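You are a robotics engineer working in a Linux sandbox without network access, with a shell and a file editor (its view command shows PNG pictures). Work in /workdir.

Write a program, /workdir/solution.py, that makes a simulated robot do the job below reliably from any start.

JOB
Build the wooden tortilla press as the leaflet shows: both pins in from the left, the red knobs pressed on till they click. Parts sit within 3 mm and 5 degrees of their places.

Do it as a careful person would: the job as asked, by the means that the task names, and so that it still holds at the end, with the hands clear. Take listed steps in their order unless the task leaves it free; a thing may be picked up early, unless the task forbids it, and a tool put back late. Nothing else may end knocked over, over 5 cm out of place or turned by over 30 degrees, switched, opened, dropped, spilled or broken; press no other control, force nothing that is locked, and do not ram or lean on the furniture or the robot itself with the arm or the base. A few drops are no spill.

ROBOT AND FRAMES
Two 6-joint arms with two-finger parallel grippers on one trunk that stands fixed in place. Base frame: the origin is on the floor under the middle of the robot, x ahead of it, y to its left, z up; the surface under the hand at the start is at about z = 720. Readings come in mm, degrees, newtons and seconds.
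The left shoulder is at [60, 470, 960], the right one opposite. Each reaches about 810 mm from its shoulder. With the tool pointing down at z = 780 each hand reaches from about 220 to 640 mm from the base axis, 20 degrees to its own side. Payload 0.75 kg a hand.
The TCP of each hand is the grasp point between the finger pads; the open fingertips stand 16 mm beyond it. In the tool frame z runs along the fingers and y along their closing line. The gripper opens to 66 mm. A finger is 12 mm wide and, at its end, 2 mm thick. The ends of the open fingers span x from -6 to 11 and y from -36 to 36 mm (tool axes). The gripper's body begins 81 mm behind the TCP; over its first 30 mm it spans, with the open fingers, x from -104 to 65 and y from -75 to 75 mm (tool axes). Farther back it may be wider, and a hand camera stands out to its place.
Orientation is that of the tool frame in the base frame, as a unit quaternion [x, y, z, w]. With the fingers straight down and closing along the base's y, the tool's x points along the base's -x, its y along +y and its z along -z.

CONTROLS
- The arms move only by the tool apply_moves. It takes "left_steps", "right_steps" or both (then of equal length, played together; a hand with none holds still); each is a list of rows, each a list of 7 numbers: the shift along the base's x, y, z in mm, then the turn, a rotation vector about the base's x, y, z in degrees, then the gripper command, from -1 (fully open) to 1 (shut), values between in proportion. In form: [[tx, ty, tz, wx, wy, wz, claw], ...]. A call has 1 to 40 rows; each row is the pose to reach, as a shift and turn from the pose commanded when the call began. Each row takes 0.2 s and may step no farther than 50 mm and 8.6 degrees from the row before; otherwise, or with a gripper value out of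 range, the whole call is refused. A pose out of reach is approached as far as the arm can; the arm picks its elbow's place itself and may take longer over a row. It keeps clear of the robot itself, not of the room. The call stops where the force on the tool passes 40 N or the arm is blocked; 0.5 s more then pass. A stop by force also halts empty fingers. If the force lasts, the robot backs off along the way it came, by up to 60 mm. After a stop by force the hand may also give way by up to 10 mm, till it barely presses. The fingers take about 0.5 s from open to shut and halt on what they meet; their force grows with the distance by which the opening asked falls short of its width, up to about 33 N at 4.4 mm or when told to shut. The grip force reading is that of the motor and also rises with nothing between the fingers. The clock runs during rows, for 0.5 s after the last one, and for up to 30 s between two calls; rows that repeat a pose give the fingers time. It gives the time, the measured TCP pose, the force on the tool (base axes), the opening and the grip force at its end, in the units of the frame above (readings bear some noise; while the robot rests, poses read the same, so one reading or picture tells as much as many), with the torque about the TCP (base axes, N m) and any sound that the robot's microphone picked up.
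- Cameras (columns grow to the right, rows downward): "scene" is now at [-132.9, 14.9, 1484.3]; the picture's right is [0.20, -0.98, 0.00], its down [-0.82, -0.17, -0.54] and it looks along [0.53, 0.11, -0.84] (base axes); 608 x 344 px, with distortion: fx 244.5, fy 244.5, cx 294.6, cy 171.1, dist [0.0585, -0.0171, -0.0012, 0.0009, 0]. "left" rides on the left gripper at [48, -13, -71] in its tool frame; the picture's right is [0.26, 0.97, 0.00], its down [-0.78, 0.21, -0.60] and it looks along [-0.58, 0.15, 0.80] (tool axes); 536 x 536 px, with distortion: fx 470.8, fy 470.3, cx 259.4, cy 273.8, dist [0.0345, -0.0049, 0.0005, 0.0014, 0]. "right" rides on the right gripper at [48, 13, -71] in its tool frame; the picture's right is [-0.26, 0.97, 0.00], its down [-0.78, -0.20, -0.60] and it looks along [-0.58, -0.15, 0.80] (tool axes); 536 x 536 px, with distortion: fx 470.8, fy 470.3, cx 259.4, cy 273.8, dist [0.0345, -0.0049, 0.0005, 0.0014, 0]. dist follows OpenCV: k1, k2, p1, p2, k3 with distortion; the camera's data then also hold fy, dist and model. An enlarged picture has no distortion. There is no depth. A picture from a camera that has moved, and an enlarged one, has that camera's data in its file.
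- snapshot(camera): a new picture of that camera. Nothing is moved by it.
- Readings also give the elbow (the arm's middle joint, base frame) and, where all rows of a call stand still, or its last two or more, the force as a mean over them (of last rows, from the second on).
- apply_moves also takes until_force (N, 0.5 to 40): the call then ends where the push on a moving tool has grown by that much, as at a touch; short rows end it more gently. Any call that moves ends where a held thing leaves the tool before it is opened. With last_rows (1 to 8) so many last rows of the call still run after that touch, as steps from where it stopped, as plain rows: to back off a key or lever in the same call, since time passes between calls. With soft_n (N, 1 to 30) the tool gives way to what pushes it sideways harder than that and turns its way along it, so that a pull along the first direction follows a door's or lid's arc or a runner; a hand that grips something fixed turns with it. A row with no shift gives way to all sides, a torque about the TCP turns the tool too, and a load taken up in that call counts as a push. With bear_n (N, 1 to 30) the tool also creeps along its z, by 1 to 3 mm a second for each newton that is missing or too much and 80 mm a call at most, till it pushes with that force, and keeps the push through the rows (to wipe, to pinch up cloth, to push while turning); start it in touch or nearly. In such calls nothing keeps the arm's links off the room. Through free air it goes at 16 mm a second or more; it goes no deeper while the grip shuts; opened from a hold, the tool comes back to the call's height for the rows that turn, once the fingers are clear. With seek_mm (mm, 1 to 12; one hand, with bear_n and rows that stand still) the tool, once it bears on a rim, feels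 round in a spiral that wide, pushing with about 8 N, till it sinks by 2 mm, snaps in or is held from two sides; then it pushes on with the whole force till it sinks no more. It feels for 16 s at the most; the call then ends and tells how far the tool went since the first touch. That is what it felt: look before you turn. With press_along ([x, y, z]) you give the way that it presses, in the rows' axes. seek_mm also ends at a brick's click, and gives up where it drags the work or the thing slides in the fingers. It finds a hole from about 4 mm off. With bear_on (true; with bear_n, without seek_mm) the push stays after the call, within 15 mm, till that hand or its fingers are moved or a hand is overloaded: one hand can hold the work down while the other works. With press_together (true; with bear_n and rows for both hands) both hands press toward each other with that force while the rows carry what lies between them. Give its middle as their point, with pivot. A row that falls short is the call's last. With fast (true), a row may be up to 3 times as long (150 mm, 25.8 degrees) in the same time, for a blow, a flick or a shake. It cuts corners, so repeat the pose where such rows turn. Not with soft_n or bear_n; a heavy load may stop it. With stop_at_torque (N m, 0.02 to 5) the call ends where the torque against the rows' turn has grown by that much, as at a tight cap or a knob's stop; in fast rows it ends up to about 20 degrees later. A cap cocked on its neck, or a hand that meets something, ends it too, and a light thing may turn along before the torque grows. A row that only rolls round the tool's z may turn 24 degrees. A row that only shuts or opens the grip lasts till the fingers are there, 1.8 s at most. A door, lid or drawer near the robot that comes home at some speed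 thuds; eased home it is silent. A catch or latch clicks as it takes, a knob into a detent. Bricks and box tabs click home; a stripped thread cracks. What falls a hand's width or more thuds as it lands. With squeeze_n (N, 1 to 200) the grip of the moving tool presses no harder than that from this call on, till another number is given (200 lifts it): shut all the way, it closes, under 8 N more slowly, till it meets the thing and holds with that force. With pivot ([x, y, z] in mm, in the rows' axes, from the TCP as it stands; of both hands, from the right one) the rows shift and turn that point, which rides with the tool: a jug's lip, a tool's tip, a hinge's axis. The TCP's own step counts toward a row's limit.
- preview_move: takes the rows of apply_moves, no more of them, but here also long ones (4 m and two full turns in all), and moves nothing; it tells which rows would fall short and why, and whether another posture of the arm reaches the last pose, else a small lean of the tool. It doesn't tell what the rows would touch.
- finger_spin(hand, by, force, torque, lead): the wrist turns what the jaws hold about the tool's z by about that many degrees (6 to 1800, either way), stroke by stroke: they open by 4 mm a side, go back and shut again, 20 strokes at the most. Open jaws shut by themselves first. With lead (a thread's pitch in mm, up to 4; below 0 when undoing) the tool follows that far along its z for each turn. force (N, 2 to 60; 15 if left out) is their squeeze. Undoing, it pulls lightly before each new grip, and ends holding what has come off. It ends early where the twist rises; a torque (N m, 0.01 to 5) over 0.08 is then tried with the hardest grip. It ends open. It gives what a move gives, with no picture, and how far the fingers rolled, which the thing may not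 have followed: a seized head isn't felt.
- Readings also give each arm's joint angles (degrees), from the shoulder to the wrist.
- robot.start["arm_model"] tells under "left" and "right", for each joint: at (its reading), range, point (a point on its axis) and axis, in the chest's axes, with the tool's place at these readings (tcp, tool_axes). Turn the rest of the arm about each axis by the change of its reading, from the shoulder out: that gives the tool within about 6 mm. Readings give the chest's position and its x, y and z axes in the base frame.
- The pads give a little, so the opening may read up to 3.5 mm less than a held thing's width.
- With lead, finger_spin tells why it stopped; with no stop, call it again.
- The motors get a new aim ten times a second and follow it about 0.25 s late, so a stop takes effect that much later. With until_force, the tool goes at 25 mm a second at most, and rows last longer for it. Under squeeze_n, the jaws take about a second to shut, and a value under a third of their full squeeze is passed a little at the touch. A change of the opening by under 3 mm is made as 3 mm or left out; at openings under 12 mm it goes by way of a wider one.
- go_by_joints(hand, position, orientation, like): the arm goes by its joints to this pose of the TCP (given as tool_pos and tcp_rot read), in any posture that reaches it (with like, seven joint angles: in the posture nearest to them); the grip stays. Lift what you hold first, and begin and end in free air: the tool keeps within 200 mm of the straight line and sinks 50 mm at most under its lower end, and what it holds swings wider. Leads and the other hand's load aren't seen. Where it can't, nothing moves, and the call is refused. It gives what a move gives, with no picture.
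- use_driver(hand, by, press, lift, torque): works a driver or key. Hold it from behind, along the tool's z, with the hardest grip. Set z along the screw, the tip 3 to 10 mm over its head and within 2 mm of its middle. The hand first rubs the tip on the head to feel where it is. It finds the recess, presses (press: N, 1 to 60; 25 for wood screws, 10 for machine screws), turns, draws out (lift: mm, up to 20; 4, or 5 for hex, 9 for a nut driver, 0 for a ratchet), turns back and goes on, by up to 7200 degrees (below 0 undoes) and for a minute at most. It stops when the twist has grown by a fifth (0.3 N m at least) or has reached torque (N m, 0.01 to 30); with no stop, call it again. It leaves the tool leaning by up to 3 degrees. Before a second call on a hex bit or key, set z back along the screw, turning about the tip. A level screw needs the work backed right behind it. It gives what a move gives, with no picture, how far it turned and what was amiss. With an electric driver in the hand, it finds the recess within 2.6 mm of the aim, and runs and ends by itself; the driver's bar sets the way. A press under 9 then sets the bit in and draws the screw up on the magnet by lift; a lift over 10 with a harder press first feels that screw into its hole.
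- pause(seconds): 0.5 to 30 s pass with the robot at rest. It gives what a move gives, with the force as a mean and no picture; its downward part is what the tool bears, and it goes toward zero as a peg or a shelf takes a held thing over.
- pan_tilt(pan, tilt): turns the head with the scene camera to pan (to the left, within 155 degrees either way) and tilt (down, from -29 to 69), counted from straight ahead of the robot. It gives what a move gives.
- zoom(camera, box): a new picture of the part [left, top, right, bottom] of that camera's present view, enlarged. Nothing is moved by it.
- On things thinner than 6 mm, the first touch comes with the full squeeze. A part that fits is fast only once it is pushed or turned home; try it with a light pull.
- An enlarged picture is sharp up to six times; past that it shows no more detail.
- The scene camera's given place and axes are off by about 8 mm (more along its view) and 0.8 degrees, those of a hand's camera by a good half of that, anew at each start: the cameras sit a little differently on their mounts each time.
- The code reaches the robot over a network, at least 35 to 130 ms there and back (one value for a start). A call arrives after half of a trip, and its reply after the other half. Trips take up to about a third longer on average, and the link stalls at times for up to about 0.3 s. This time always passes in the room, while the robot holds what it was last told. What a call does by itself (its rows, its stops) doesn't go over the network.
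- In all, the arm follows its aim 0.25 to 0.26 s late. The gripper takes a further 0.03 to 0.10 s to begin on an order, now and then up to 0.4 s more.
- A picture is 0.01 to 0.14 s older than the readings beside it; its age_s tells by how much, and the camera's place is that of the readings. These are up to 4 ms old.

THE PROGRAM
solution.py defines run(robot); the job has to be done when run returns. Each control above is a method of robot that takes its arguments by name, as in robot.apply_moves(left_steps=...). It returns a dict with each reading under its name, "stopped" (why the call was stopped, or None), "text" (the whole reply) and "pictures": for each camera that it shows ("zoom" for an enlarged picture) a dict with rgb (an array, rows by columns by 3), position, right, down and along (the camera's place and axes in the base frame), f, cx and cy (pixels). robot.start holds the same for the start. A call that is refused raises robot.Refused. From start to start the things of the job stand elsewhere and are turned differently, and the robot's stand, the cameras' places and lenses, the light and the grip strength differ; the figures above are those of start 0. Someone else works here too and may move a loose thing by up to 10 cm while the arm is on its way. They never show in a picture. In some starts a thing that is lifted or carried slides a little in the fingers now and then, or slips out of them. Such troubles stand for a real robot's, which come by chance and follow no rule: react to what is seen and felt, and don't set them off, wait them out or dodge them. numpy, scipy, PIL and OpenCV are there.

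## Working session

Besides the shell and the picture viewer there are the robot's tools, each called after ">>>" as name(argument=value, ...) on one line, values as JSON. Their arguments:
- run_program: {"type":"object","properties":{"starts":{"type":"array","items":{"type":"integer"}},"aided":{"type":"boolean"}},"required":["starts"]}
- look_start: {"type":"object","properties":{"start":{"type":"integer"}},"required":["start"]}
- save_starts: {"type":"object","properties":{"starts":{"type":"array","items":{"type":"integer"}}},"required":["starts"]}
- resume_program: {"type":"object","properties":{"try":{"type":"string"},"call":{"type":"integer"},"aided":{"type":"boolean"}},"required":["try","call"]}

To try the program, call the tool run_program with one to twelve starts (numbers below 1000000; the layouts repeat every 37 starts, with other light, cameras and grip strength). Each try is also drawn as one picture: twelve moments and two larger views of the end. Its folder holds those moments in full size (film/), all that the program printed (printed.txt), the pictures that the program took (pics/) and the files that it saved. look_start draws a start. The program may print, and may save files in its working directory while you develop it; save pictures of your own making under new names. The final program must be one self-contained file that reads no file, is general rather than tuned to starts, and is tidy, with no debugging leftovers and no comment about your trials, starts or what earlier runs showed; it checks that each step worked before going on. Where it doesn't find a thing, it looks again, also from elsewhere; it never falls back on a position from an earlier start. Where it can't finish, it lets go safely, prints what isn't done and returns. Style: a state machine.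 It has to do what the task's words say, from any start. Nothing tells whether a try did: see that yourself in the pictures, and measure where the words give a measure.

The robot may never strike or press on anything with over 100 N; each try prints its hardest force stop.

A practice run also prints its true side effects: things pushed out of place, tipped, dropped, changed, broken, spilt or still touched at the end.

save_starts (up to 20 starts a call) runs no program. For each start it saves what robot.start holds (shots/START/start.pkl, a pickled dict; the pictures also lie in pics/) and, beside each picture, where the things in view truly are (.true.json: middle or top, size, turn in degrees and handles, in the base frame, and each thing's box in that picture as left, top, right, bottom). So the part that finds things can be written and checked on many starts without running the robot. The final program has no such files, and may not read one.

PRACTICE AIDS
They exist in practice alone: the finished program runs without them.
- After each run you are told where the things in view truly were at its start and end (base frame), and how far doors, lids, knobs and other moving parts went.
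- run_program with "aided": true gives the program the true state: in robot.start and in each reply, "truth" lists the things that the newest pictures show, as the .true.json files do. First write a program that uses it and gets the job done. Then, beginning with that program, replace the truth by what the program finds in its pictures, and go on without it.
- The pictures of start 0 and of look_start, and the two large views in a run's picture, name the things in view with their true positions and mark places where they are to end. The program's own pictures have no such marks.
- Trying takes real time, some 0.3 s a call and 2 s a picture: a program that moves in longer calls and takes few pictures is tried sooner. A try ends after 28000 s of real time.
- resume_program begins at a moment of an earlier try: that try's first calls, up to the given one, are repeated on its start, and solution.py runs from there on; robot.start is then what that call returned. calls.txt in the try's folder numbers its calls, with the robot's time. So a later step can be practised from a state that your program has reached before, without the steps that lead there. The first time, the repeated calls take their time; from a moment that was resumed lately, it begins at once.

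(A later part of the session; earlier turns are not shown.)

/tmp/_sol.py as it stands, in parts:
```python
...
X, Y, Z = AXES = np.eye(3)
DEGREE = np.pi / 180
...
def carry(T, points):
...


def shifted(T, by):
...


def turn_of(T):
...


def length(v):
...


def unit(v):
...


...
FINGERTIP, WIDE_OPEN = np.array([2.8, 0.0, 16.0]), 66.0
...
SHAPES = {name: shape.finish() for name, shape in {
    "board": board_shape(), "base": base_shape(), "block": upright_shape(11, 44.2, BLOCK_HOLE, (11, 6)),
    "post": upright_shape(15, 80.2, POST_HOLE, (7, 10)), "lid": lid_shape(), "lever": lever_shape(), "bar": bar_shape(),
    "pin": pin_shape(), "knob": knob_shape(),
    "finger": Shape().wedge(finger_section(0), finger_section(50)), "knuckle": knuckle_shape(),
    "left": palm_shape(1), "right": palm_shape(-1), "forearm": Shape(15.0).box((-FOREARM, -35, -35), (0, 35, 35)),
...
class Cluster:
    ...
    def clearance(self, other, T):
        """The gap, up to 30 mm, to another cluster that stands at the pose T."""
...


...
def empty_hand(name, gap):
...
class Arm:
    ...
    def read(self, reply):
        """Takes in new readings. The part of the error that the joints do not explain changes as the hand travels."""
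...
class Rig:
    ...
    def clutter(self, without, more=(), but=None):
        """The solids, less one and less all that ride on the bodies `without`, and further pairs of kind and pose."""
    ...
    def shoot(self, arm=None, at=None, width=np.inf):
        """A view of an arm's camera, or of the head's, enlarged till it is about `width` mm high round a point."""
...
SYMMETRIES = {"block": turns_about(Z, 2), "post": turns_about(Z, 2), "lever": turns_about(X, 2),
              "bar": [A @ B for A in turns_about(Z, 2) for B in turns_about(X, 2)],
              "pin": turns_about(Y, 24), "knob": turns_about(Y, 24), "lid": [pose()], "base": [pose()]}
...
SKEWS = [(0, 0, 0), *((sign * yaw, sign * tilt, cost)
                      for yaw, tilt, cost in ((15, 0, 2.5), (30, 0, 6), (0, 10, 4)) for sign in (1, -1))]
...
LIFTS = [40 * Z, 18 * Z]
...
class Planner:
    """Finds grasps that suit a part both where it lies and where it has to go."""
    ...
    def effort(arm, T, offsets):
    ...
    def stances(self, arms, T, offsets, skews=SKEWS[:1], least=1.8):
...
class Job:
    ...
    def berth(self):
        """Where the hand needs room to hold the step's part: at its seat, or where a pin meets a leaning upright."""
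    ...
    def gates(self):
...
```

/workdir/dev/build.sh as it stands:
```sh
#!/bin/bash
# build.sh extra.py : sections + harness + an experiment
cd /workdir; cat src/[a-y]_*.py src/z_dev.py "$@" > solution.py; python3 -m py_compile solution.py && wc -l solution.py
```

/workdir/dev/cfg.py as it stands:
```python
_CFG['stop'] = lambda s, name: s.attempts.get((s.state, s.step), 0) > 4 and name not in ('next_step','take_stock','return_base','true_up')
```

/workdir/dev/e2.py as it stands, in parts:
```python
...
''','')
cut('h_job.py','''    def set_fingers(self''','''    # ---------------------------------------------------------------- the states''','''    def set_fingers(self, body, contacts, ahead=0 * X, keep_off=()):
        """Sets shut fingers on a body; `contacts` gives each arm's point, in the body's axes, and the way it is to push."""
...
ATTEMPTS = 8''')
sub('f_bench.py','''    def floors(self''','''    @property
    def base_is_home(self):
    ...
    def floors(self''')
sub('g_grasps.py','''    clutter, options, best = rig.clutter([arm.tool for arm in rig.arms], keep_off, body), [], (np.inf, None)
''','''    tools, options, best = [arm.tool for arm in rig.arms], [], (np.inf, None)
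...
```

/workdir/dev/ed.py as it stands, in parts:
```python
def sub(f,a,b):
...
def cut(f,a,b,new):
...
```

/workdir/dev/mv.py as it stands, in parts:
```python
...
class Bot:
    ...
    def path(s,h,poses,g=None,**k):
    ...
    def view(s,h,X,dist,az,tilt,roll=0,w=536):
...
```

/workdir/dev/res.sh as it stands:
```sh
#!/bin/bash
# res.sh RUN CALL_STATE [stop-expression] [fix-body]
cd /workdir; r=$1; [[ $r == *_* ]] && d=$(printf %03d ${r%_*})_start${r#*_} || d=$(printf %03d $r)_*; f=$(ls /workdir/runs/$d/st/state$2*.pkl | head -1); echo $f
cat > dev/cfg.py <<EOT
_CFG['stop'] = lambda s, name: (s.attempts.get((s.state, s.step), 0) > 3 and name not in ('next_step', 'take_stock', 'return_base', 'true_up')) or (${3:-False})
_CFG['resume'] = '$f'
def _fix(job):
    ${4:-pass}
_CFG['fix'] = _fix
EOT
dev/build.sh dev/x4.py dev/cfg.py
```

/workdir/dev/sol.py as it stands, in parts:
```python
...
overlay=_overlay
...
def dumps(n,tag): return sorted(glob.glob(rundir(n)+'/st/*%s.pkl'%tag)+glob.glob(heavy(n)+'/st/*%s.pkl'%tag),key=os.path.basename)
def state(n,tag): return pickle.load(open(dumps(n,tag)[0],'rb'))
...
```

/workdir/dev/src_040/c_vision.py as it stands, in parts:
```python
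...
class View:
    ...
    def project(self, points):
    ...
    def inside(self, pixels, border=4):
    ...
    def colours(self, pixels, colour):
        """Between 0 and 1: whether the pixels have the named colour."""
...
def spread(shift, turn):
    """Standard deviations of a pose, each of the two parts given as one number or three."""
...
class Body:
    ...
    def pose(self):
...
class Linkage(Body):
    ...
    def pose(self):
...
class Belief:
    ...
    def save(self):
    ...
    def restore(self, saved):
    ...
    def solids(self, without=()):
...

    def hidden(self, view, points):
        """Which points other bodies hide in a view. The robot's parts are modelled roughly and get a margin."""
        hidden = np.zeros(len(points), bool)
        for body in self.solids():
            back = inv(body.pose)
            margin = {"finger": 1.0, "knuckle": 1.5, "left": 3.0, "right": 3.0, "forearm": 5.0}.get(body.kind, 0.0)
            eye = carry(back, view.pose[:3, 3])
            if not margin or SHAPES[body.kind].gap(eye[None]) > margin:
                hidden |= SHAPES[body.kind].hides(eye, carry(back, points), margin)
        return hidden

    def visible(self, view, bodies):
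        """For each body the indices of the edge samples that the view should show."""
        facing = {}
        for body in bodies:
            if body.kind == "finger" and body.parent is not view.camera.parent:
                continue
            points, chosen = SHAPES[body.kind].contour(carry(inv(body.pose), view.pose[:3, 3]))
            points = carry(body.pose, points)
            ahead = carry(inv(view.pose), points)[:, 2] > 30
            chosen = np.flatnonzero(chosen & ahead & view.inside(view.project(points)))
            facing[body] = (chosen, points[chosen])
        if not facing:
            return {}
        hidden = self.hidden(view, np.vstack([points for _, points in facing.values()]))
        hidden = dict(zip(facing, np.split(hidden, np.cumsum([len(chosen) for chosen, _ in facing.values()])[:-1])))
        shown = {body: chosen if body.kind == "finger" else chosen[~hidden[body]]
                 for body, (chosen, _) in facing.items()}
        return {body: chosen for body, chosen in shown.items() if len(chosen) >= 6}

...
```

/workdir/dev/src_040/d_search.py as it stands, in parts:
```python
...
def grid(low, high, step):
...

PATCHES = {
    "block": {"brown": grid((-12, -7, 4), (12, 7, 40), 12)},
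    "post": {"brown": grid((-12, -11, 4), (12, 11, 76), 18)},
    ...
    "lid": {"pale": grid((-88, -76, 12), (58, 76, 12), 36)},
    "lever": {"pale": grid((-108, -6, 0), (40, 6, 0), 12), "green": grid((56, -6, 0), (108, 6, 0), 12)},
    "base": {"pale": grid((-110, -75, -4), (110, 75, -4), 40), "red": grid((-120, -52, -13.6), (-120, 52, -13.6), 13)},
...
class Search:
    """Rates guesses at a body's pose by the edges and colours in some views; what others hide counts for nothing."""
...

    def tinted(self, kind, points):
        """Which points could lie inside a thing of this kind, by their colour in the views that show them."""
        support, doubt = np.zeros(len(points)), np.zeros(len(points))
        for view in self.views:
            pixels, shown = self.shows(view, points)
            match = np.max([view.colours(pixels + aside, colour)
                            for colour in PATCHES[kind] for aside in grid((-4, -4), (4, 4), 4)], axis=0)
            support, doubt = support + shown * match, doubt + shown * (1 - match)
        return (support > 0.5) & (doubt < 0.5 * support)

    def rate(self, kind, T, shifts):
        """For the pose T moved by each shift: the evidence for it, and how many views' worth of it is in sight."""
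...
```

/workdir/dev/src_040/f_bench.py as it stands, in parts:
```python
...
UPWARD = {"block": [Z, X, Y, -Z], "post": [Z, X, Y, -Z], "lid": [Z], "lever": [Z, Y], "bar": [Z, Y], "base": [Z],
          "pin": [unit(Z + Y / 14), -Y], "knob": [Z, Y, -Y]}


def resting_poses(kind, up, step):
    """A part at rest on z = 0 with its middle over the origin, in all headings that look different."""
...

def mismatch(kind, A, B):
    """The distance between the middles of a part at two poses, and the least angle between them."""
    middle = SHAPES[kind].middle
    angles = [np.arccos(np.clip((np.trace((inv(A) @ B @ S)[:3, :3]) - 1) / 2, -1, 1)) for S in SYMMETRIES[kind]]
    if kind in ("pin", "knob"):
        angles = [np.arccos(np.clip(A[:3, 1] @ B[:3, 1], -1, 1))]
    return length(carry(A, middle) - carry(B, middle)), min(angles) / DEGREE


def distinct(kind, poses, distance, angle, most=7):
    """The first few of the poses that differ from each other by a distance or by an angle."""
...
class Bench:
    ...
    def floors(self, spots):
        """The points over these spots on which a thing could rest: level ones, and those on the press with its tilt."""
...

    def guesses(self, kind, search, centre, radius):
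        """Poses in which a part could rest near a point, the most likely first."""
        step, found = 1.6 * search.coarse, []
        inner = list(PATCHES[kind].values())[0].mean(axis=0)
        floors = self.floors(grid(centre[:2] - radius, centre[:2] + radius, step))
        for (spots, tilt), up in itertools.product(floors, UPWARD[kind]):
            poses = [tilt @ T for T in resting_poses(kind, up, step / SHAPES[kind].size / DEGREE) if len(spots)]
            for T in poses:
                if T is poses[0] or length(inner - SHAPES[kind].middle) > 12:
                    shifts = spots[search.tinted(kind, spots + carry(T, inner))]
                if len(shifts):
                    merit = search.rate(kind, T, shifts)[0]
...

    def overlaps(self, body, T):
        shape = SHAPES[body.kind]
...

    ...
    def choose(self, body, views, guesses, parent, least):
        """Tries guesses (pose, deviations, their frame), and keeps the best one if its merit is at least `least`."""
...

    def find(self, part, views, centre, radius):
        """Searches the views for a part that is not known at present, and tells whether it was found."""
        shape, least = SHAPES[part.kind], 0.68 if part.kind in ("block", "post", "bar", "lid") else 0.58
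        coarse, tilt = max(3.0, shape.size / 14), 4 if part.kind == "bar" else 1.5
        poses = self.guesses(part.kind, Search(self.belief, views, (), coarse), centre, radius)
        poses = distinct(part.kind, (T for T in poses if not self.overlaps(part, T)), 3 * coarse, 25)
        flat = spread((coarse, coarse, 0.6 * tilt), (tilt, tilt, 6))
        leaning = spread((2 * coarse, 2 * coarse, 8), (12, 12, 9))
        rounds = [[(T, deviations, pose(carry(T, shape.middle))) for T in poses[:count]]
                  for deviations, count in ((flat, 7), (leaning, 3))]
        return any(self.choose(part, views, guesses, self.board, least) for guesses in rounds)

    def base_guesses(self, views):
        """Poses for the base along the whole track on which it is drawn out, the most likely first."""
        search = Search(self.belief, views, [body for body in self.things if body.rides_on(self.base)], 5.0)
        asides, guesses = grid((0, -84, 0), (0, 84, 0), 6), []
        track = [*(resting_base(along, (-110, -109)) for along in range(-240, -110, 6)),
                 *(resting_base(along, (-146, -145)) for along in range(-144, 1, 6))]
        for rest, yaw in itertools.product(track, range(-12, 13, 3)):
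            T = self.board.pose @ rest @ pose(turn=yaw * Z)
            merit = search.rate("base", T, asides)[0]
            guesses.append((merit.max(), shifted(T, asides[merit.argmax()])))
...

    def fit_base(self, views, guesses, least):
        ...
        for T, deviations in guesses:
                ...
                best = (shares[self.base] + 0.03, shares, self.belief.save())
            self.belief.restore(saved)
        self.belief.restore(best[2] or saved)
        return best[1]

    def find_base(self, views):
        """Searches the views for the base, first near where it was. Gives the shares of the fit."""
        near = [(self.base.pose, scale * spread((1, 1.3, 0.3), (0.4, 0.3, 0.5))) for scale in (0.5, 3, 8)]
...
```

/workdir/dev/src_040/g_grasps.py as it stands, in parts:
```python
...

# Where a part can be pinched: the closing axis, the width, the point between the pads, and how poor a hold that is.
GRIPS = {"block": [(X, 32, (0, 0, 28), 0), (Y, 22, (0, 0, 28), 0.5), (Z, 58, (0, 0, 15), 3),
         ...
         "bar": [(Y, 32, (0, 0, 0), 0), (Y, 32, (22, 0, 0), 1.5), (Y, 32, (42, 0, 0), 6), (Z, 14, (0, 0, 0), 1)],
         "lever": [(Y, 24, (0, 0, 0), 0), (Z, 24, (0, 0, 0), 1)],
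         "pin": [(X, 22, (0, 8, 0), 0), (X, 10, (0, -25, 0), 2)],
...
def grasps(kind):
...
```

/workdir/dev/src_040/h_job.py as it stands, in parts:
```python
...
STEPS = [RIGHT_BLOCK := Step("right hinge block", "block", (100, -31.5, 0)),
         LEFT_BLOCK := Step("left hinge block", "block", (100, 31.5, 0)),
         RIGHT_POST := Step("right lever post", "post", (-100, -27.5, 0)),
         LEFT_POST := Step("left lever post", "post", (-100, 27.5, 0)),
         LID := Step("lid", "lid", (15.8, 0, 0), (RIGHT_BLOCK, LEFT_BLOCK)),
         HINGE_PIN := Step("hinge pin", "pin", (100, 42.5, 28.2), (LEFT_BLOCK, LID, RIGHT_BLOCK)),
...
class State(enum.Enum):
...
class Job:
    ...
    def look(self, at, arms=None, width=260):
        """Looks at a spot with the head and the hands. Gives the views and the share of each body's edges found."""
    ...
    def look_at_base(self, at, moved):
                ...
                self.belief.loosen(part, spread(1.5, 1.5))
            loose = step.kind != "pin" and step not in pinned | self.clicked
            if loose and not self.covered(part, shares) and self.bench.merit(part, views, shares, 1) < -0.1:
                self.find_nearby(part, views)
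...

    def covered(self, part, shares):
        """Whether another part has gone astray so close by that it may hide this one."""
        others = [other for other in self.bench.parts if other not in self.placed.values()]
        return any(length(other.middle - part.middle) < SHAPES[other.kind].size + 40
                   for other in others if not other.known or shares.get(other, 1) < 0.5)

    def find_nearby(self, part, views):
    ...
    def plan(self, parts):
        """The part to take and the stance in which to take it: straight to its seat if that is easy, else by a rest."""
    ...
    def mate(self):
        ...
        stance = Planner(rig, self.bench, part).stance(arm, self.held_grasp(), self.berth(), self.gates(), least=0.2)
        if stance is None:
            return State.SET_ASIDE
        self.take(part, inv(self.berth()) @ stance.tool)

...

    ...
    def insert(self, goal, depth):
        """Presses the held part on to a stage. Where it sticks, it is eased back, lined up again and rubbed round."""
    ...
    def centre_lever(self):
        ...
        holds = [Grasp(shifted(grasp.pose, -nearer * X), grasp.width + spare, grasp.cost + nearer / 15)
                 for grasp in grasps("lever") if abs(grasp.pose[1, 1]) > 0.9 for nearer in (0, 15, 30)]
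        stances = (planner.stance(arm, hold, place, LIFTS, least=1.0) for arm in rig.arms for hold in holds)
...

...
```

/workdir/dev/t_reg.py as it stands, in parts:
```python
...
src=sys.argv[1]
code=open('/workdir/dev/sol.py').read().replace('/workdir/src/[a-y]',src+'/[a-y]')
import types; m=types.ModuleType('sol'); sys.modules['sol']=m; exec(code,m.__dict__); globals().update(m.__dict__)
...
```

```bash
cd /workdir/dev; cat > /tmp/e1.py <<'E'
import sys; sys.path.insert(0,'/workdir/dev')
from ed import *
sub('d_search.py','''    "lever": {"pale": grid((-108, -6, 0), (40, 6, 0), 12), "green": grid((56, -6, 0), (108, 6, 0), 12)},''',
 '''    "lever": {"green": grid((56, -6, 0), (108, 6, 0), 12), "pale": grid((-108, -6, 0), (40, 6, 0), 12)},''')
sub('d_search.py','''PATCHES = {
''','''# Points inside each thing, by the colour that they should show. The most telling colour comes first.
PATCHES = {
''')
sub('d_search.py','''    def tinted(self, kind, points):
        """Which points could lie inside a thing of this kind, by their colour in the views that show them."""''','''    def tinted(self, colour, points):
        """Which points could lie inside a thing of this colour, by the views that show them."""''')
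sub('d_search.py','''            match = np.max([view.colours(pixels + aside, colour)
                            for colour in PATCHES[kind] for aside in grid((-4, -4), (4, 4), 4)], axis=0)''','''            match = np.max([view.colours(pixels + aside, colour) for aside in grid((-4, -4), (4, 4), 4)], axis=0)''')
sub('f_bench.py','''          "pin": [unit(Z + Y / 14), -Y], "knob": [Z, Y, -Y]}
''','''          "pin": [unit(Z + Y / 14), -Y], "knob": [Z, Y, -Y]}
LENGTHWISE = {"block": Z, "post": Z, "lid": X, "lever": X, "bar": X, "pin": Y}
''')
sub('f_bench.py','''def mismatch(kind, A, B):''','''def propped_poses(kind, step):
    """A long part with one end on the origin and the other one propped up, in all headings that look different."""
    sides = [up for up in UPWARD[kind] if kind in LENGTHWISE and abs(up @ LENGTHWISE[kind]) < 0.5]
    ups = [unit(up + sign * np.tan(slope * DEGREE) * LENGTHWISE[kind])
           for up, sign, slope in itertools.product(sides, (1, -1), (14, 22, 30, 39))]
    poses = [T for up in ups for T in resting_poses(kind, up, step)]
    return [shifted(T, -min(carry(T, SHAPES[kind].skin), key=Z.dot)) for T in poses]


def mismatch(kind, A, B):''')
cut('f_bench.py','    def guesses(self, kind','    def overlaps','''    def guesses(self, kind, search, poses, spots):
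        """Where a part could rest, in one of these poses over one of these spots; the most likely first."""
        (colour, patch), found = next(iter(PATCHES[kind].items())), []
        for floor, tilt in self.floors(spots):
            tested, shifts = np.inf, []
            for T in (tilt @ T for T in poses if len(floor)):
                if length((inner := carry(T, patch.mean(axis=0))) - tested) > 5:
                    tested, shifts = inner, floor[search.tinted(colour, floor + inner)]
                if len(shifts):
                    merit = search.rate(kind, T, shifts)[0]
                    found += [(merit[i], shifted(T, shifts[i])) for i in np.argsort(-merit)[:4]]
        return [T for merit, T in sorted(found, key=lambda guess: -guess[0]) if merit > 0.05]

''')
cut('f_bench.py','    def find(self, part, views','    def base_guesses','''    def find(self, part, views, centre, radius):
        """Searches the views for a part that is not known at present, lying flat or leaning. Tells if it was found."""
        kind, shape = part.kind, SHAPES[part.kind]
        least = 0.68 if kind in ("block", "post", "bar", "lid") else 0.58
        coarse, tilt = max(3.0, shape.size / 14), 4 if kind == "bar" else 1.5
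        search, step = Search(self.belief, views, (), coarse), 1.6 * coarse / shape.size / DEGREE

        def likely(poses, reach):
            found = self.guesses(kind, search, poses, grid(centre[:2] - reach, centre[:2] + reach, 1.6 * coarse))
            return distinct(kind, (T for T in found if not self.overlaps(part, T)), 3 * coarse, 25)

        def fits(poses, deviations):
            guesses = [(T, deviations, pose(carry(T, shape.middle))) for T in poses]
            return self.choose(part, views, guesses, self.board, least)

        lying = likely([T for up in UPWARD[kind] for T in resting_poses(kind, up, step)], radius)
        return (fits(lying, spread((coarse, coarse, 0.6 * tilt), (tilt, tilt, 6)))
                or fits(lying[:3], spread((2 * coarse, 2 * coarse, 8), (12, 12, 9)))
                or fits(likely(propped_poses(kind, step), radius + shape.size)[:4], spread(coarse, 6)))

''')
sub('g_grasps.py','''"lever": [(Y, 24, (0, 0, 0), 0), (Z, 24, (0, 0, 0), 1)],''','''"lever": [(Y, 24, (0, 0, 0), 0), (Z, 24, (0, 0, 0), 1), (Y, 24, (-45, 0, 0), 7), (Y, 24, (45, 0, 0), 7)],''')
sub('h_job.py','''for grasp in grasps("lever") if abs(grasp.pose[1, 1]) > 0.9 for nearer in (0, 15, 30)]''','''for grasp in grasps("lever") if abs(grasp.pose[1, 1]) > 0.9 and grasp.cost < 7 for nearer in (0, 15, 30)]''')
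sub('h_job.py','''            self.belief.restore(saved)
            shares = self.bench.find_base(views)
        pinned = {guide for step in self.placed if step.kind == "pin" for guide in step.guides}
''','''            self.belief.restore(saved)
            views.append(self.rig.shoot(None, self.base.middle, 420))
            shares = self.bench.find_base(views)
        pinned = {guide for step in self.placed if step.kind == "pin" for guide in step.guides}
        fast = pinned | self.clicked | ({BAR} if LEVER in self.placed else set())
''')
sub('h_job.py','''            loose = step.kind != "pin" and step not in pinned | self.clicked
            if loose and not self.covered(part, shares) and''','''            loose = step.kind != "pin" and step not in fast
            if loose and not self.covered(part, views, shares) and''')
sub('h_job.py','''    def covered(self, part, shares):
        """Whether another part has gone astray so close by that it may hide this one."""
        others = [other for other in self.bench.parts if other not in self.placed.values()]
        return any(length(other.middle - part.middle) < SHAPES[other.kind].size + 40
                   for other in others if not other.known or shares.get(other, 1) < 0.5)
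''','''    def covered(self, part, views, shares):
        """Whether a part is mostly out of sight, or another has gone astray so close by that it may hide it."""
        others = [other for other in self.bench.parts if other not in self.placed.values()]
        return (max(self.belief.exposure(view, part) for view in views) < 0.35
                or any(length(other.middle - part.middle) < SHAPES[other.kind].size + 40
                       for other in others if not other.known or shares.get(other, 1) < 0.5))
''')
sub('c_vision.py','''    def hidden(self, view, points):
        """Which points other bodies hide in a view. The robot's parts are modelled roughly and get a margin."""
        hidden = np.zeros(len(points), bool)
        for body in self.solids():''','''    def hidden(self, view, points, without=()):
        """Which points the solids hide in a view. The robot's parts are modelled roughly and get a margin."""
        hidden = np.zeros(len(points), bool)
        for body in self.solids(without):''')
sub('c_vision.py','''    def visible(self, view, bodies):''','''    def exposure(self, view, body):
        """The share of a body that lies in a view with no other body in front of it."""
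        points = carry(body.pose, SHAPES[body.kind].skin)
        return np.mean(view.inside(view.project(points)) & ~self.hidden(view, points, [body]))

    def visible(self, view, bodies):''')
E
python3 /tmp/e1.py; cat > /tmp/t_a.py <<'E'
import sys; sys.path.insert(0,'/workdir/dev')
import types; m=types.ModuleType('sol'); sys.modules['sol']=m; exec(open('/workdir/dev/sol.py').read(),m.__dict__); globals().update(m.__dict__)
for run,tag in (('40_113','0858_184'),('40_93','0213_039'),('40_34','0538_090'),('40_34','0532_089'),('40_34','0544_092')):
    j,views,bodies,aa,k,_=state(run,tag); sh=j.rig.look(views,bodies)
    print(run,tag,[(s.kind,[round(j.belief.exposure(v,p),2) for v in views]) for s,p in j.placed.items()])
print({k:(round(s.size),len(s.skin)) for k,s in SHAPES.items()})
for tag in ('0544_092','0548_094','0551_095','0554_096'):
    j,views,bodies,aa,k,_=state('40_34',tag); sh=j.rig.look(views,bodies)
    p=[p for p in j.bench.parts if p.kind=='lever'][0]; c=p.middle; t=time.process_time()
    r=j.bench.find(p,views,c,170); print(tag,r,p.middle,turn_of(p.pose),'%.0f s'%(time.process_time()-t))
    save('/tmp/f_%s.png'%tag,[overlay(j.belief,v,[p]) for v in views]) if r else 0
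E
python3 /tmp/t_a.py
```

```text
40_113 0858_184 [('block', [np.float64(0.58)]), ('block', [np.float64(0.59)]), ('post', [np.float64(0.77)]), ('post', [np.float64(0.77)]), ('lid', [np.float64(0.65)]), ('pin', [np.float64(0.5)]), ('knob', [np.float64(0.72)]), ('bar', [np.float64(0.41)]), ('lever', [np.float64(0.93)]), ('pin', [np.float64(0.48)]), ('knob', [np.float64(0.69)])]
40_93 0213_039 [('block', [np.float64(0.0), np.float64(0.08), np.float64(0.19)]), ('block', [np.float64(0.0), np.float64(0.08), np.float64(0.83)]), ('post', [np.float64(0.0), np.float64(0.0), np.float64(0.03)]), ('post', [np.float64(0.0), np.float64(0.0), np.float64(0.0)])]
40_34 0538_090 [('block', [np.float64(0.31), np.float64(0.0)]), ('block', [np.float64(0.3), np.float64(0.0)]), ('post', [np.float64(0.74), np.float64(0.2)]), ('post', [np.float64(0.87), np.float64(0.72)]), ('lid', [np.float64(0.58), np.float64(0.17)]), ('pin', [np.float64(0.3), np.float64(0.0)]), ('knob', [np.float64(0.44), np.float64(0.0)]), ('bar', [np.float64(0.62), np.float64(0.17)]), ('lever', [np.float64(0.83), np.float64(0.17)])]
40_34 0532_089 [('block', [np.float64(0.41), np.float64(0.0), np.float64(0.0)]), ('block', [np.float64(0.4), np.float64(0.0), np.float64(0.0)]), ('post', [np.float64(0.8), np.float64(0.0), np.float64(0.47)]), ('post', [np.float64(0.87), np.float64(0.0), np.float64(0.27)]), ('lid', [np.float64(0.64), np.float64(0.0), np.float64(0.0)]), ('pin', [np.float64(0.38), np.float64(0.0), np.float64(0.0)]), ('knob', [np.float64(0.6), np.float64(0.0), np.float64(0.0)]), ('bar', [np.float64(0.62), np.float64(0.0), np.float64(0.0)]), ('lever', [np.float64(0.84), np.float64(0.0), np.float64(0.13)])]
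40_34 0544_092 [('block', [np.float64(0.57)]), ('block', [np.float64(0.56)]), ('post', [np.float64(0.87)]), ('post', [np.float64(0.87)]), ('lid', [np.float64(0.76)]), ('pin', [np.float64(0.48)]), ('knob', [np.float64(0.69)]), ('bar', [np.float64(0.96)])]
{'board': (795, 652), 'base': (148, 401), 'block': (35, 167), 'post': (52, 211), 'lid': (132, 503), 'lever': (116, 245), 'bar': (55, 208), 'pin': (57, 197), 'knob': (15, 118), 'finger': (33, 69), 'knuckle': (42, 57), 'left': (119, 150), 'right': (119, 150), 'forearm': (158, 68), 'platform': (632, 70), 'screen': (483, 8), 'shirt': (154, 74), 'leaflet': (253, 90), 'heap': (154, 74)}
0544_092 True [253.92 -37.55 782.79] [ 93.68 -22.96  25.38] 6 s
0548_094 True [251.11 -38.18 787.62] [ -1.24 -29.98   0.16] 11 s
0551_095 True [250.88 -38.12 787.7 ] [ -0.65 -29.46   0.2 ] 14 s
0554_096 False [366.61 -38.37 824.2 ] [-0.14 -6.46 -0.02] 4 s
```

```bash
cd /workdir/dev; python3 - <<'E'
from ed import *
sub('h_job.py','for view in views) < 0.35\n','for view in views) < 0.45\n')
E
cat > /tmp/t_b.py <<'E'
import sys; sys.path.insert(0,'/workdir/dev')
import types; m=types.ModuleType('sol'); sys.modules['sol']=m; exec(open('/workdir/dev/sol.py').read(),m.__dict__); globals().update(m.__dict__)
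j,views,bodies,aa,k,_=state('40_34','0548_094'); sh=j.rig.look(views,bodies)
p=[p for p in j.bench.parts if p.kind=='lever'][0]
j.bench.find(p,views,p.middle,170)
new = {s.name: s for s in STEPS}; j.step = new[j.step.name]; j.placed = {new[s.name]: q for s, q in j.placed.items()}
t=time.process_time(); part,st=j.plan([p]); print(st.arm.name,st.cost,st.grasp.cost,carry(st.grasp.pose,FINGERTIP),st.tool[:3,2],st.opening,time.process_time()-t)
E
python3 /tmp/t_b.py & (python3 t_reg.py /workdir/src > /tmp/reg_new.txt; python3 t_reg.py /workdir/dev/src_040 > /tmp/reg_old.txt); wait; diff /tmp/reg_old.txt /tmp/reg_new.txt; cut -c1-150 /tmp/reg_new.txt
```

```text
4c4
< look0427_076.pkl [374.25 -39.44 763.55] 10.742630326129916 lever True [ 538.74 -236.58  742.67] 10.767936338171673 4213.693772834862 2135.887720404219
---
> look0427_076.pkl [374.25 -39.44 763.55] 10.742630326129916 lever True [ 538.61 -236.61  743.35] 10.791825188591776 4213.693772834862 2135.887720404219
look0030_004.pkl [537.27 -43.1  757.05] 7.460305818936791 bar False [498.78 371.23 736.2 ] 7.548191757594284 180.0 3549.2483827901297
look0158_028.pkl [375.23 -38.58 761.54] 7.556045079276854 True [439.22 251.94 789.04] 4490.735911943268 0.1598360670018175 2.359473757027526 2982.3091
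look0306_052.pkl [374.59 -38.74 763.21] 10.62419465592719 True [477.37  83.52 800.67] 4470.501550532335 0.41395576374237514 0.8382127412227763 3799.15
look0427_076.pkl [374.25 -39.44 763.55] 10.742630326129916 lever True [ 538.61 -236.61  743.35] 10.791825188591776 4213.693772834862 2135.887720404219
look0565_100.pkl [374.27 -39.2  763.14] 10.766296046433622 True [269.43   8.1  814.94] 6580.098721122735 0.18644397727648554 0.6071496517325876 4572.7
look0699_124.pkl [450.16 -35.13 765.43] 11.608816513218404 8331.091952057059 1923.7830018370562
look0778_148.pkl [540.86 -41.63 759.27] 11.393153680329421 5837.548074123448 2093.5723907437505Traceback (most recent call last):
  File "/tmp/t_b.py", line 7, in <module>
    t=time.process_time(); part,st=j.plan([p]); print(st.arm.name,st.cost,st.grasp.cost,carry(st.grasp.pose,FINGERTIP),st.tool[:3,2],st.opening,time.process_time()-t)
                                   ~~~~~~^^^^^
  File "/tmp/_sol.py", line 2302, in plan
    arm.grasp = stance.grasp
        ^^^^^^^^^^^^^^^^^^^^
sol.Trouble: no grasp suits the lever
```

```bash
cd /workdir/dev; cat > /tmp/t_b.py <<'E'
import sys; sys.path.insert(0,'/workdir/dev')
import types; m=types.ModuleType('sol'); sys.modules['sol']=m; exec(open('/workdir/dev/sol.py').read(),m.__dict__); globals().update(m.__dict__)
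j,views,bodies,aa,k,_=state('40_34','0548_094'); sh=j.rig.look(views,bodies)
p=[p for p in j.bench.parts if p.kind=='lever'][0]
j.bench.find(p,views,p.middle,170)
new = {s.name: s for s in STEPS}; j.step = new[j.step.name]; j.placed = {new[s.name]: q for s, q in j.placed.items()}
pl=Planner(j.rig,j.bench,p); arm=j.rig.right
print(p.pose)
picks=pl.stances([arm],p.pose,LIFTS,SKEWS,least=0.6); places=pl.stances([arm],j.berth(),j.gates())
print(len(grasps('lever')),len(picks),len(places))
import collections
print(collections.Counter(round(g.pose[0,3]/45)*0+round(carry(g.pose,FINGERTIP+0)[0]) for a,g in places))
for g in grasps('lever')[::5]:
    for S in SYMMETRIES['lever']:
        T=p.pose@S@g.pose; e=pl.effort(arm,T,LIFTS)
        if e<np.inf and abs(g.pose[1,1])>.9: print(carry(g.pose,FINGERTIP-11*Z),T[:3,2],T[:3,0],'%.1f'%e,'%.1f'%pl.clutter.clearance(empty_hand('right',38),T))
E
python3 /tmp/t_b.py
```

```text
[[  0.87   0.    -0.5  251.11]
 [  0.01   1.     0.02 -38.18]
 [  0.5   -0.02   0.87 787.62]
 [  0.     0.     0.     1.  ]]
640 7 122
Counter({0: 12, -45: 12, 45: 12, -46: 8, 1: 7, -44: 7, 46: 7, -47: 6, 2: 5, -43: 5, -1: 4, -48: 4, 48: 4, 47: 4, 44: 4, 3: 3, -42: 3, 4: 2, -2: 2, -49: 2, 50: 2, 49: 2, 43: 2, 5: 1, -41: 1, -40: 1})
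[0. 0. 0.] [ 0.5  -0.02 -0.87] [0.87 0.01 0.5 ] 0.7 -18.0
[0. 0. 0.] [ 0.71 -0.02 -0.71] [0.71 0.01 0.71] 1.2 -39.2
[0. 0. 0.] [ 0.87 -0.01 -0.5 ] [0.5  0.02 0.87] 1.9 -37.6
[0. 0. 0.] [ 0.87 -0.01 -0.5 ] [-0.5  -0.02 -0.87] 2.6 -38.4
[0. 0. 0.] [ 0.71 -0.02 -0.71] [-0.71 -0.01 -0.71] 1.7 -37.0
[0. 0. 0.] [ 0.5  -0.02 -0.87] [-0.87 -0.01 -0.5 ] 0.9 -26.9
[0. 0. 0.] [ 0.26 -0.02 -0.97] [-0.97 -0.   -0.26] 0.4 -10.7
[0. 0. 0.] [-0.   -0.02 -1.  ] [-1.  0.  0.] 0.2 -11.3
[0. 0. 0.] [-0.26 -0.02 -0.97] [-0.97  0.01  0.26] 0.2 -12.4
[0. 0. 0.] [-0.5  -0.02 -0.87] [-0.87  0.01  0.5 ] 0.6 -12.5
[0. 0. 0.] [-0.71 -0.01 -0.71] [-0.71  0.02  0.71] 1.9 -24.0
[0. 0. 0.] [-0.71 -0.01 -0.71] [ 0.71 -0.02 -0.71] 2.4 -15.6
[0. 0. 0.] [-0.5  -0.02 -0.87] [ 0.87 -0.01 -0.5 ] 1.2 -12.5
[0. 0. 0.] [-0.26 -0.02 -0.97] [ 0.97 -0.01 -0.26] 0.8 -11.1
[0. 0. 0.] [-0.   -0.02 -1.  ] [ 1. -0. -0.] 0.6 -10.7
[0. 0. 0.] [ 0.26 -0.02 -0.97] [0.97 0.   0.26] 0.5 -6.4
[0. 0. 0.] [ 0.93 -0.01 -0.36] [0.36 0.02 0.93] 2.5 -40.4
[0. 0. 0.] [ 0.93 -0.01 -0.36] [-0.36 -0.02 -0.93] 3.3 -39.6
[0. 0. 0.] [-0.16 -0.02 -0.99] [-0.99  0.01  0.16] 0.2 -12.3
[0. 0. 0.] [-0.36 -0.02 -0.93] [-0.93  0.01  0.36] 0.3 -12.5
[0. 0. 0.] [-0.36 -0.02 -0.93] [ 0.93 -0.01 -0.36] 0.9 -11.7
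[0. 0. 0.] [-0.16 -0.02 -0.99] [ 0.99 -0.01 -0.16] 0.7 -11.1
[-45.   0.   0.] [ 0.5  -0.02 -0.87] [0.87 0.01 0.5 ] 0.7 -40.5
[-45.   0.   0.] [ 0.71 -0.02 -0.71] [0.71 0.01 0.71] 1.2 -40.5
[-45.   0.   0.] [ 0.87 -0.01 -0.5 ] [0.5  0.02 0.87] 1.9 -39.9
[-45.   0.   0.] [ 0.87 -0.01 -0.5 ] [-0.5  -0.02 -0.87] 2.7 -39.9
[-45.   0.   0.] [ 0.71 -0.02 -0.71] [-0.71 -0.01 -0.71] 1.8 -40.4
[-45.   0.   0.] [ 0.5  -0.02 -0.87] [-0.87 -0.01 -0.5 ] 1.0 -40.3
[-45.   0.   0.] [ 0.26 -0.02 -0.97] [-0.97 -0.   -0.26] 0.5 -25.0
[-45.   0.   0.] [-0.   -0.02 -1.  ] [-1.  0.  0.] 0.2 -4.4
[-45.   0.   0.] [-0.26 -0.02 -0.97] [-0.97  0.01  0.26] 0.3 -12.3
[-45.   0.   0.] [-0.5  -0.02 -0.87] [-0.87  0.01  0.5 ] 0.5 -15.3
[-45.   0.   0.] [-0.71 -0.01 -0.71] [-0.71  0.02  0.71] 1.5 -17.4
[-45.   0.   0.] [-0.87 -0.01 -0.5 ] [-0.5   0.02  0.87] 3.8 -21.7
[-45.   0.   0.] [-0.87 -0.01 -0.5 ] [ 0.5  -0.02 -0.87] 4.3 -21.7
[-45.   0.   0.] [-0.71 -0.01 -0.71] [ 0.71 -0.02 -0.71] 2.1 -16.6
[-45.   0.   0.] [-0.5  -0.02 -0.87] [ 0.87 -0.01 -0.5 ] 1.2 -16.1
[-45.   0.   0.] [-0.26 -0.02 -0.97] [ 0.97 -0.01 -0.26] 0.8 -10.5
[-45.   0.   0.] [-0.   -0.02 -1.  ] [ 1. -0. -0.] 0.5 -9.8
[-45.   0.   0.] [ 0.26 -0.02 -0.97] [0.97 0.   0.26] 0.5 -23.8
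[-45.   0.   0.] [ 0.93 -0.01 -0.36] [0.36 0.02 0.93] 2.6 -39.9
[-45.   0.   0.] [ 0.93 -0.01 -0.36] [-0.36 -0.02 -0.93] 3.4 -40.3
[-45.   0.   0.] [-0.16 -0.02 -0.99] [-0.99  0.01  0.16] 0.2 -6.9
[-45.   0.   0.] [-0.36 -0.02 -0.93] [-0.93  0.01  0.36] 0.3 -16.2
[-45.   0.   0.] [-0.36 -0.02 -0.93] [ 0.93 -0.01 -0.36] 0.9 -14.2
[-45.   0.   0.] [-0.16 -0.02 -0.99] [ 0.99 -0.01 -0.16] 0.6 -4.8
[45.  0.  0.] [ 0.5  -0.02 -0.87] [0.87 0.01 0.5 ] 0.8 -11.4
[45.  0.  0.] [ 0.71 -0.02 -0.71] [0.71 0.01 0.71] 1.2 -35.1
[45.  0.  0.] [ 0.87 -0.01 -0.5 ] [0.5  0.02 0.87] 1.9 -40.4
[45.  0.  0.] [ 0.87 -0.01 -0.5 ] [-0.5  -0.02 -0.87] 2.6 -28.8
[45.  0.  0.] [ 0.71 -0.02 -0.71] [-0.71 -0.01 -0.71] 1.6 -14.6
[45.  0.  0.] [ 0.5  -0.02 -0.87] [-0.87 -0.01 -0.5 ] 0.9 -9.9
[45.  0.  0.] [ 0.26 -0.02 -0.97] [-0.97 -0.   -0.26] 0.4 -6.7
[45.  0.  0.] [-0.   -0.02 -1.  ] [-1.  0.  0.] 0.2 -2.7
[45.  0.  0.] [-0.26 -0.02 -0.97] [-0.97  0.01  0.26] 0.2 -2.3
[45.  0.  0.] [-0.5  -0.02 -0.87] [-0.87  0.01  0.5 ] 0.8 -4.2
[45.  0.  0.] [-0.71 -0.01 -0.71] [-0.71  0.02  0.71] 4.0 -5.4
[45.  0.  0.] [-0.71 -0.01 -0.71] [ 0.71 -0.02 -0.71] 4.4 -6.6
[45.  0.  0.] [-0.5  -0.02 -0.87] [ 0.87 -0.01 -0.5 ] 1.4 -4.2
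[45.  0.  0.] [-0.26 -0.02 -0.97] [ 0.97 -0.01 -0.26] 0.8 -2.3
[45.  0.  0.] [-0.   -0.02 -1.  ] [ 1. -0. -0.] 0.6 -5.4
[45.  0.  0.] [ 0.26 -0.02 -0.97] [0.97 0.   0.26] 0.6 -9.2
[45.  0.  0.] [ 0.93 -0.01 -0.36] [0.36 0.02 0.93] 2.4 -31.1
[45.  0.  0.] [ 0.93 -0.01 -0.36] [-0.36 -0.02 -0.93] 3.2 -22.1
[45.  0.  0.] [-0.16 -0.02 -0.99] [-0.99  0.01  0.16] 0.2 -1.4
[45.  0.  0.] [-0.36 -0.02 -0.93] [-0.93  0.01  0.36] 0.3 -3.2
[45.  0.  0.] [-0.36 -0.02 -0.93] [ 0.93 -0.01 -0.36] 0.9 -3.2
[45.  0.  0.] [-0.16 -0.02 -0.99] [ 0.99 -0.01 -0.16] 0.7 -3.2
```

```bash
cd /workdir/dev; python3 - <<'E'
from ed import *
sub('g_grasps.py','''"lever": [(Y, 24, (0, 0, 0), 0), (Z, 24, (0, 0, 0), 1), (Y, 24, (-45, 0, 0), 7), (Y, 24, (45, 0, 0), 7)],''','''"lever": [(Y, 24, (0, 0, 0), 0), (Z, 24, (0, 0, 0), 1), *((Y, 24, (x, 0, 0), MAKESHIFT) for x in (-70, 70))],''')
sub('g_grasps.py','''# Where a part can be pinched:''','''MAKESHIFT = 12  # A hold as poor as this only serves to move a part to where it can be taken better.
# Where a part can be pinched:''')
sub('h_job.py','''                 for grasp in grasps("lever") if abs(grasp.pose[1, 1]) > 0.9 and grasp.cost < 7 for nearer in (0, 15, 30)]''','''                 for grasp in grasps("lever") for nearer in (0, 15, 30)
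                 if abs(grasp.pose[1, 1]) > 0.9 and grasp.cost < MAKESHIFT]''')
sub('h_job.py','''        if stance is None:
            return State.SET_ASIDE''','''        if stance is None or arm.grasp.cost >= MAKESHIFT:
            return State.SET_ASIDE''')
E
cat > /tmp/t_b.py <<'E'
import sys; sys.path.insert(0,'/workdir/dev')
import types; m=types.ModuleType('sol'); sys.modules['sol']=m; exec(open('/workdir/dev/sol.py').read(),m.__dict__); globals().update(m.__dict__)
def load(run,tag):
    j,views,bodies,aa,k,_=state(run,tag); sh=j.rig.look(views,bodies)
    new = {s.name: s for s in STEPS}; j.step = new[j.step.name]; j.placed = {new[s.name]: q for s, q in j.placed.items()}
    return j,views
j,views=load('40_34','0548_094')
p=[p for p in j.bench.parts if p.kind=='lever'][0]
j.bench.find(p,views,p.middle,170)
t=time.process_time(); part,st=j.plan([p]); print(st.arm.name,st.cost,st.grasp.cost,carry(st.grasp.pose,FINGERTIP),st.tool[:3,2],st.opening,time.process_time()-t)
f=[f for f in dumps('40_34','pick') if 'state' in f]
for g in f:
    j=pickle.load(open(g,'rb'))
    if j.step.name=='lever':
        new = {s.name: s for s in STEPS}; j.step = new[j.step.name]; j.placed = {new[s.name]: q for s, q in j.placed.items()}
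        p=[p for p in j.bench.parts if p.kind=='lever'][0]
        t=time.process_time(); part,st=j.plan([p]); print(st.arm.name,st.cost,st.grasp.cost,carry(st.grasp.pose,FINGERTIP),st.tool[:3,2],st.opening,time.process_time()-t); break
E
python3 /tmp/t_b.py; grep "plan lever" ../runs/040_start34/dev.txt; python3 undef.py | grep -v "unused local"
```

```text
right 0.8349594227099845 12.6 [70.  0. -8.] [ 0.5  -0.02 -0.87] 38 36.484096829
right 1.2401414412561573 1.1 [0.  0.  5.5] [-0.01 -0.02 -1.  ] 38 11.794290088999993
 437   656   plan lever [ 537.7 -234.3  738.9] right cost 1.2+1.1 z [-0.01, -0.02, -1.0] open 38 tip [0.  0.  5.5]
longest line 120 lines 2745
```

```bash
cd /workdir; ls runs/040_start34/st | grep "state054"; dev/res.sh 40_34 0544_next "name == 'pick' and s.step.name == 'lever knob'"; sed -n '540,546p' runs/040_start34/calls.txt | cut -c1-120
```

```text
state0540_take_stock.pkl
state0544_next_step.pkl
state0544_pick.pkl
/workdir/runs/040_start34/st/state0544_next_step.pkl
2882 solution.py
540 840.0 s apply_moves
541 845.4 s apply_moves
542 850.5 s apply_moves
543 850.5 s zoom
544 850.8 s zoom
545 851.7 s zoom
546 858.2 s apply_moves
```

>>> resume_program(try="040_start34", call=544)

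```text
start 34: the program ran to its end; ended at 1166 s after 82 calls; force stops 0; side effects: prensa lever is still touched; prensa pin is still touched; picture: runs/041_start34/film.png
truly, at the start (base frame, mm): hinge block middle [584.0, 371.0, 758.0], turned -14.0 degrees; hinge block middle [569.0, 255.0, 758.0], turned -90.0 degrees; lever post middle [501.0, 255.0, 776.0], turned -90.0 degrees; lever post middle [435.0, 255.0, 776.0], turned -90.0 degrees; press lid middle [535.0, -370.0, 753.0], turned -90.0 degrees; pressure bar middle [479.0, 383.0, 736.0], turned 46.0 degrees; press lever middle [536.0, -235.0, 741.0], turned -90.0 degrees; steel pin middle [575.0, 144.0, 745.0], turned -2.0 degrees; steel pin middle [495.0, 144.0, 745.0], turned -2.0 degrees; red knob middle [575.0, -176.0, 743.0], turned -94.0 degrees; red knob middle [495.0, -176.0, 743.0], turned -93.0 degrees; press base middle [535.0, -40.0, 743.0], turned -90.0 degrees; tortilla press board middle [535.0, -40.0, 733.0], turned -90.0 degrees
truly, at the end (base frame, mm): hinge block middle [377.0, -5.0, 771.0], turned -36.0 degrees; hinge block middle [427.0, -42.0, 779.0], turned -37.0 degrees; lever post middle [303.0, -199.0, 795.0], turned -37.0 degrees; lever post middle [258.0, -161.0, 791.0], turned -37.0 degrees; press lid middle [351.0, -90.0, 783.0], turned -37.0 degrees; pressure bar middle [333.0, -109.0, 804.0], turned 143.0 degrees; press lever middle [252.0, -472.0, 976.0], turned -90.0 degrees; steel pin middle [492.0, 145.0, 784.0], turned -178.0 degrees; steel pin middle [398.0, -20.0, 786.0], turned -100.0 degrees; red knob middle [575.0, -176.0, 743.0], turned -89.0 degrees; red knob middle [442.0, -53.0, 794.0], turned -35.0 degrees; tortilla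 press board middle [535.0, -40.0, 733.0], turned -90.0 degrees; yellow t-shirt middle [535.0, -582.0, 758.0], its own corners (two of the hem, then the upper outer ends) [[537.0, -655.0, 721.0], [527.0, -594.0, 721.0], [621.0, -527.0, 721.0], [455.0, -636.0, 721.0]], the middle of its top edge [537.0, -502.0, 732.0], 18% lying open; press base middle [346.0, -106.0, 745.0], turned -37.0 degrees; tortilla press leaflet middle [813.0, -35.0, 853.0], turned -93.0 degrees
set_aside (lever): there is no place to set the lever down
take_stock (lever): the base is not to be seen
take_stock (lever): the base is not to be seen
take_stock (lever): the base is not to be seen
take_stock (lever): the base is not to be seen
take_stock (lever): the base is not to be seen
take_stock (lever): the base is not to be seen
take_stock (lever): the base is not to be seen
take_stock (lever): the base is not to be seen
take_stock (lever): the base is not to be seen
take_stock (lever): the base is not to be seen
take_stock (lever): the base is not to be seen
take_stock (lever): the base is not to be seen
take_stock (lever): the base is not to be seen
take_stock (lever): the base is not to be seen
take_stock (lever): the base is not to be seen
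take_stock (lever): the base is not to be seen
let_go (lever): the base is not to be seen
let_go (lever): the base is not to be seen
let_go (lever): the base is not to be seen
```

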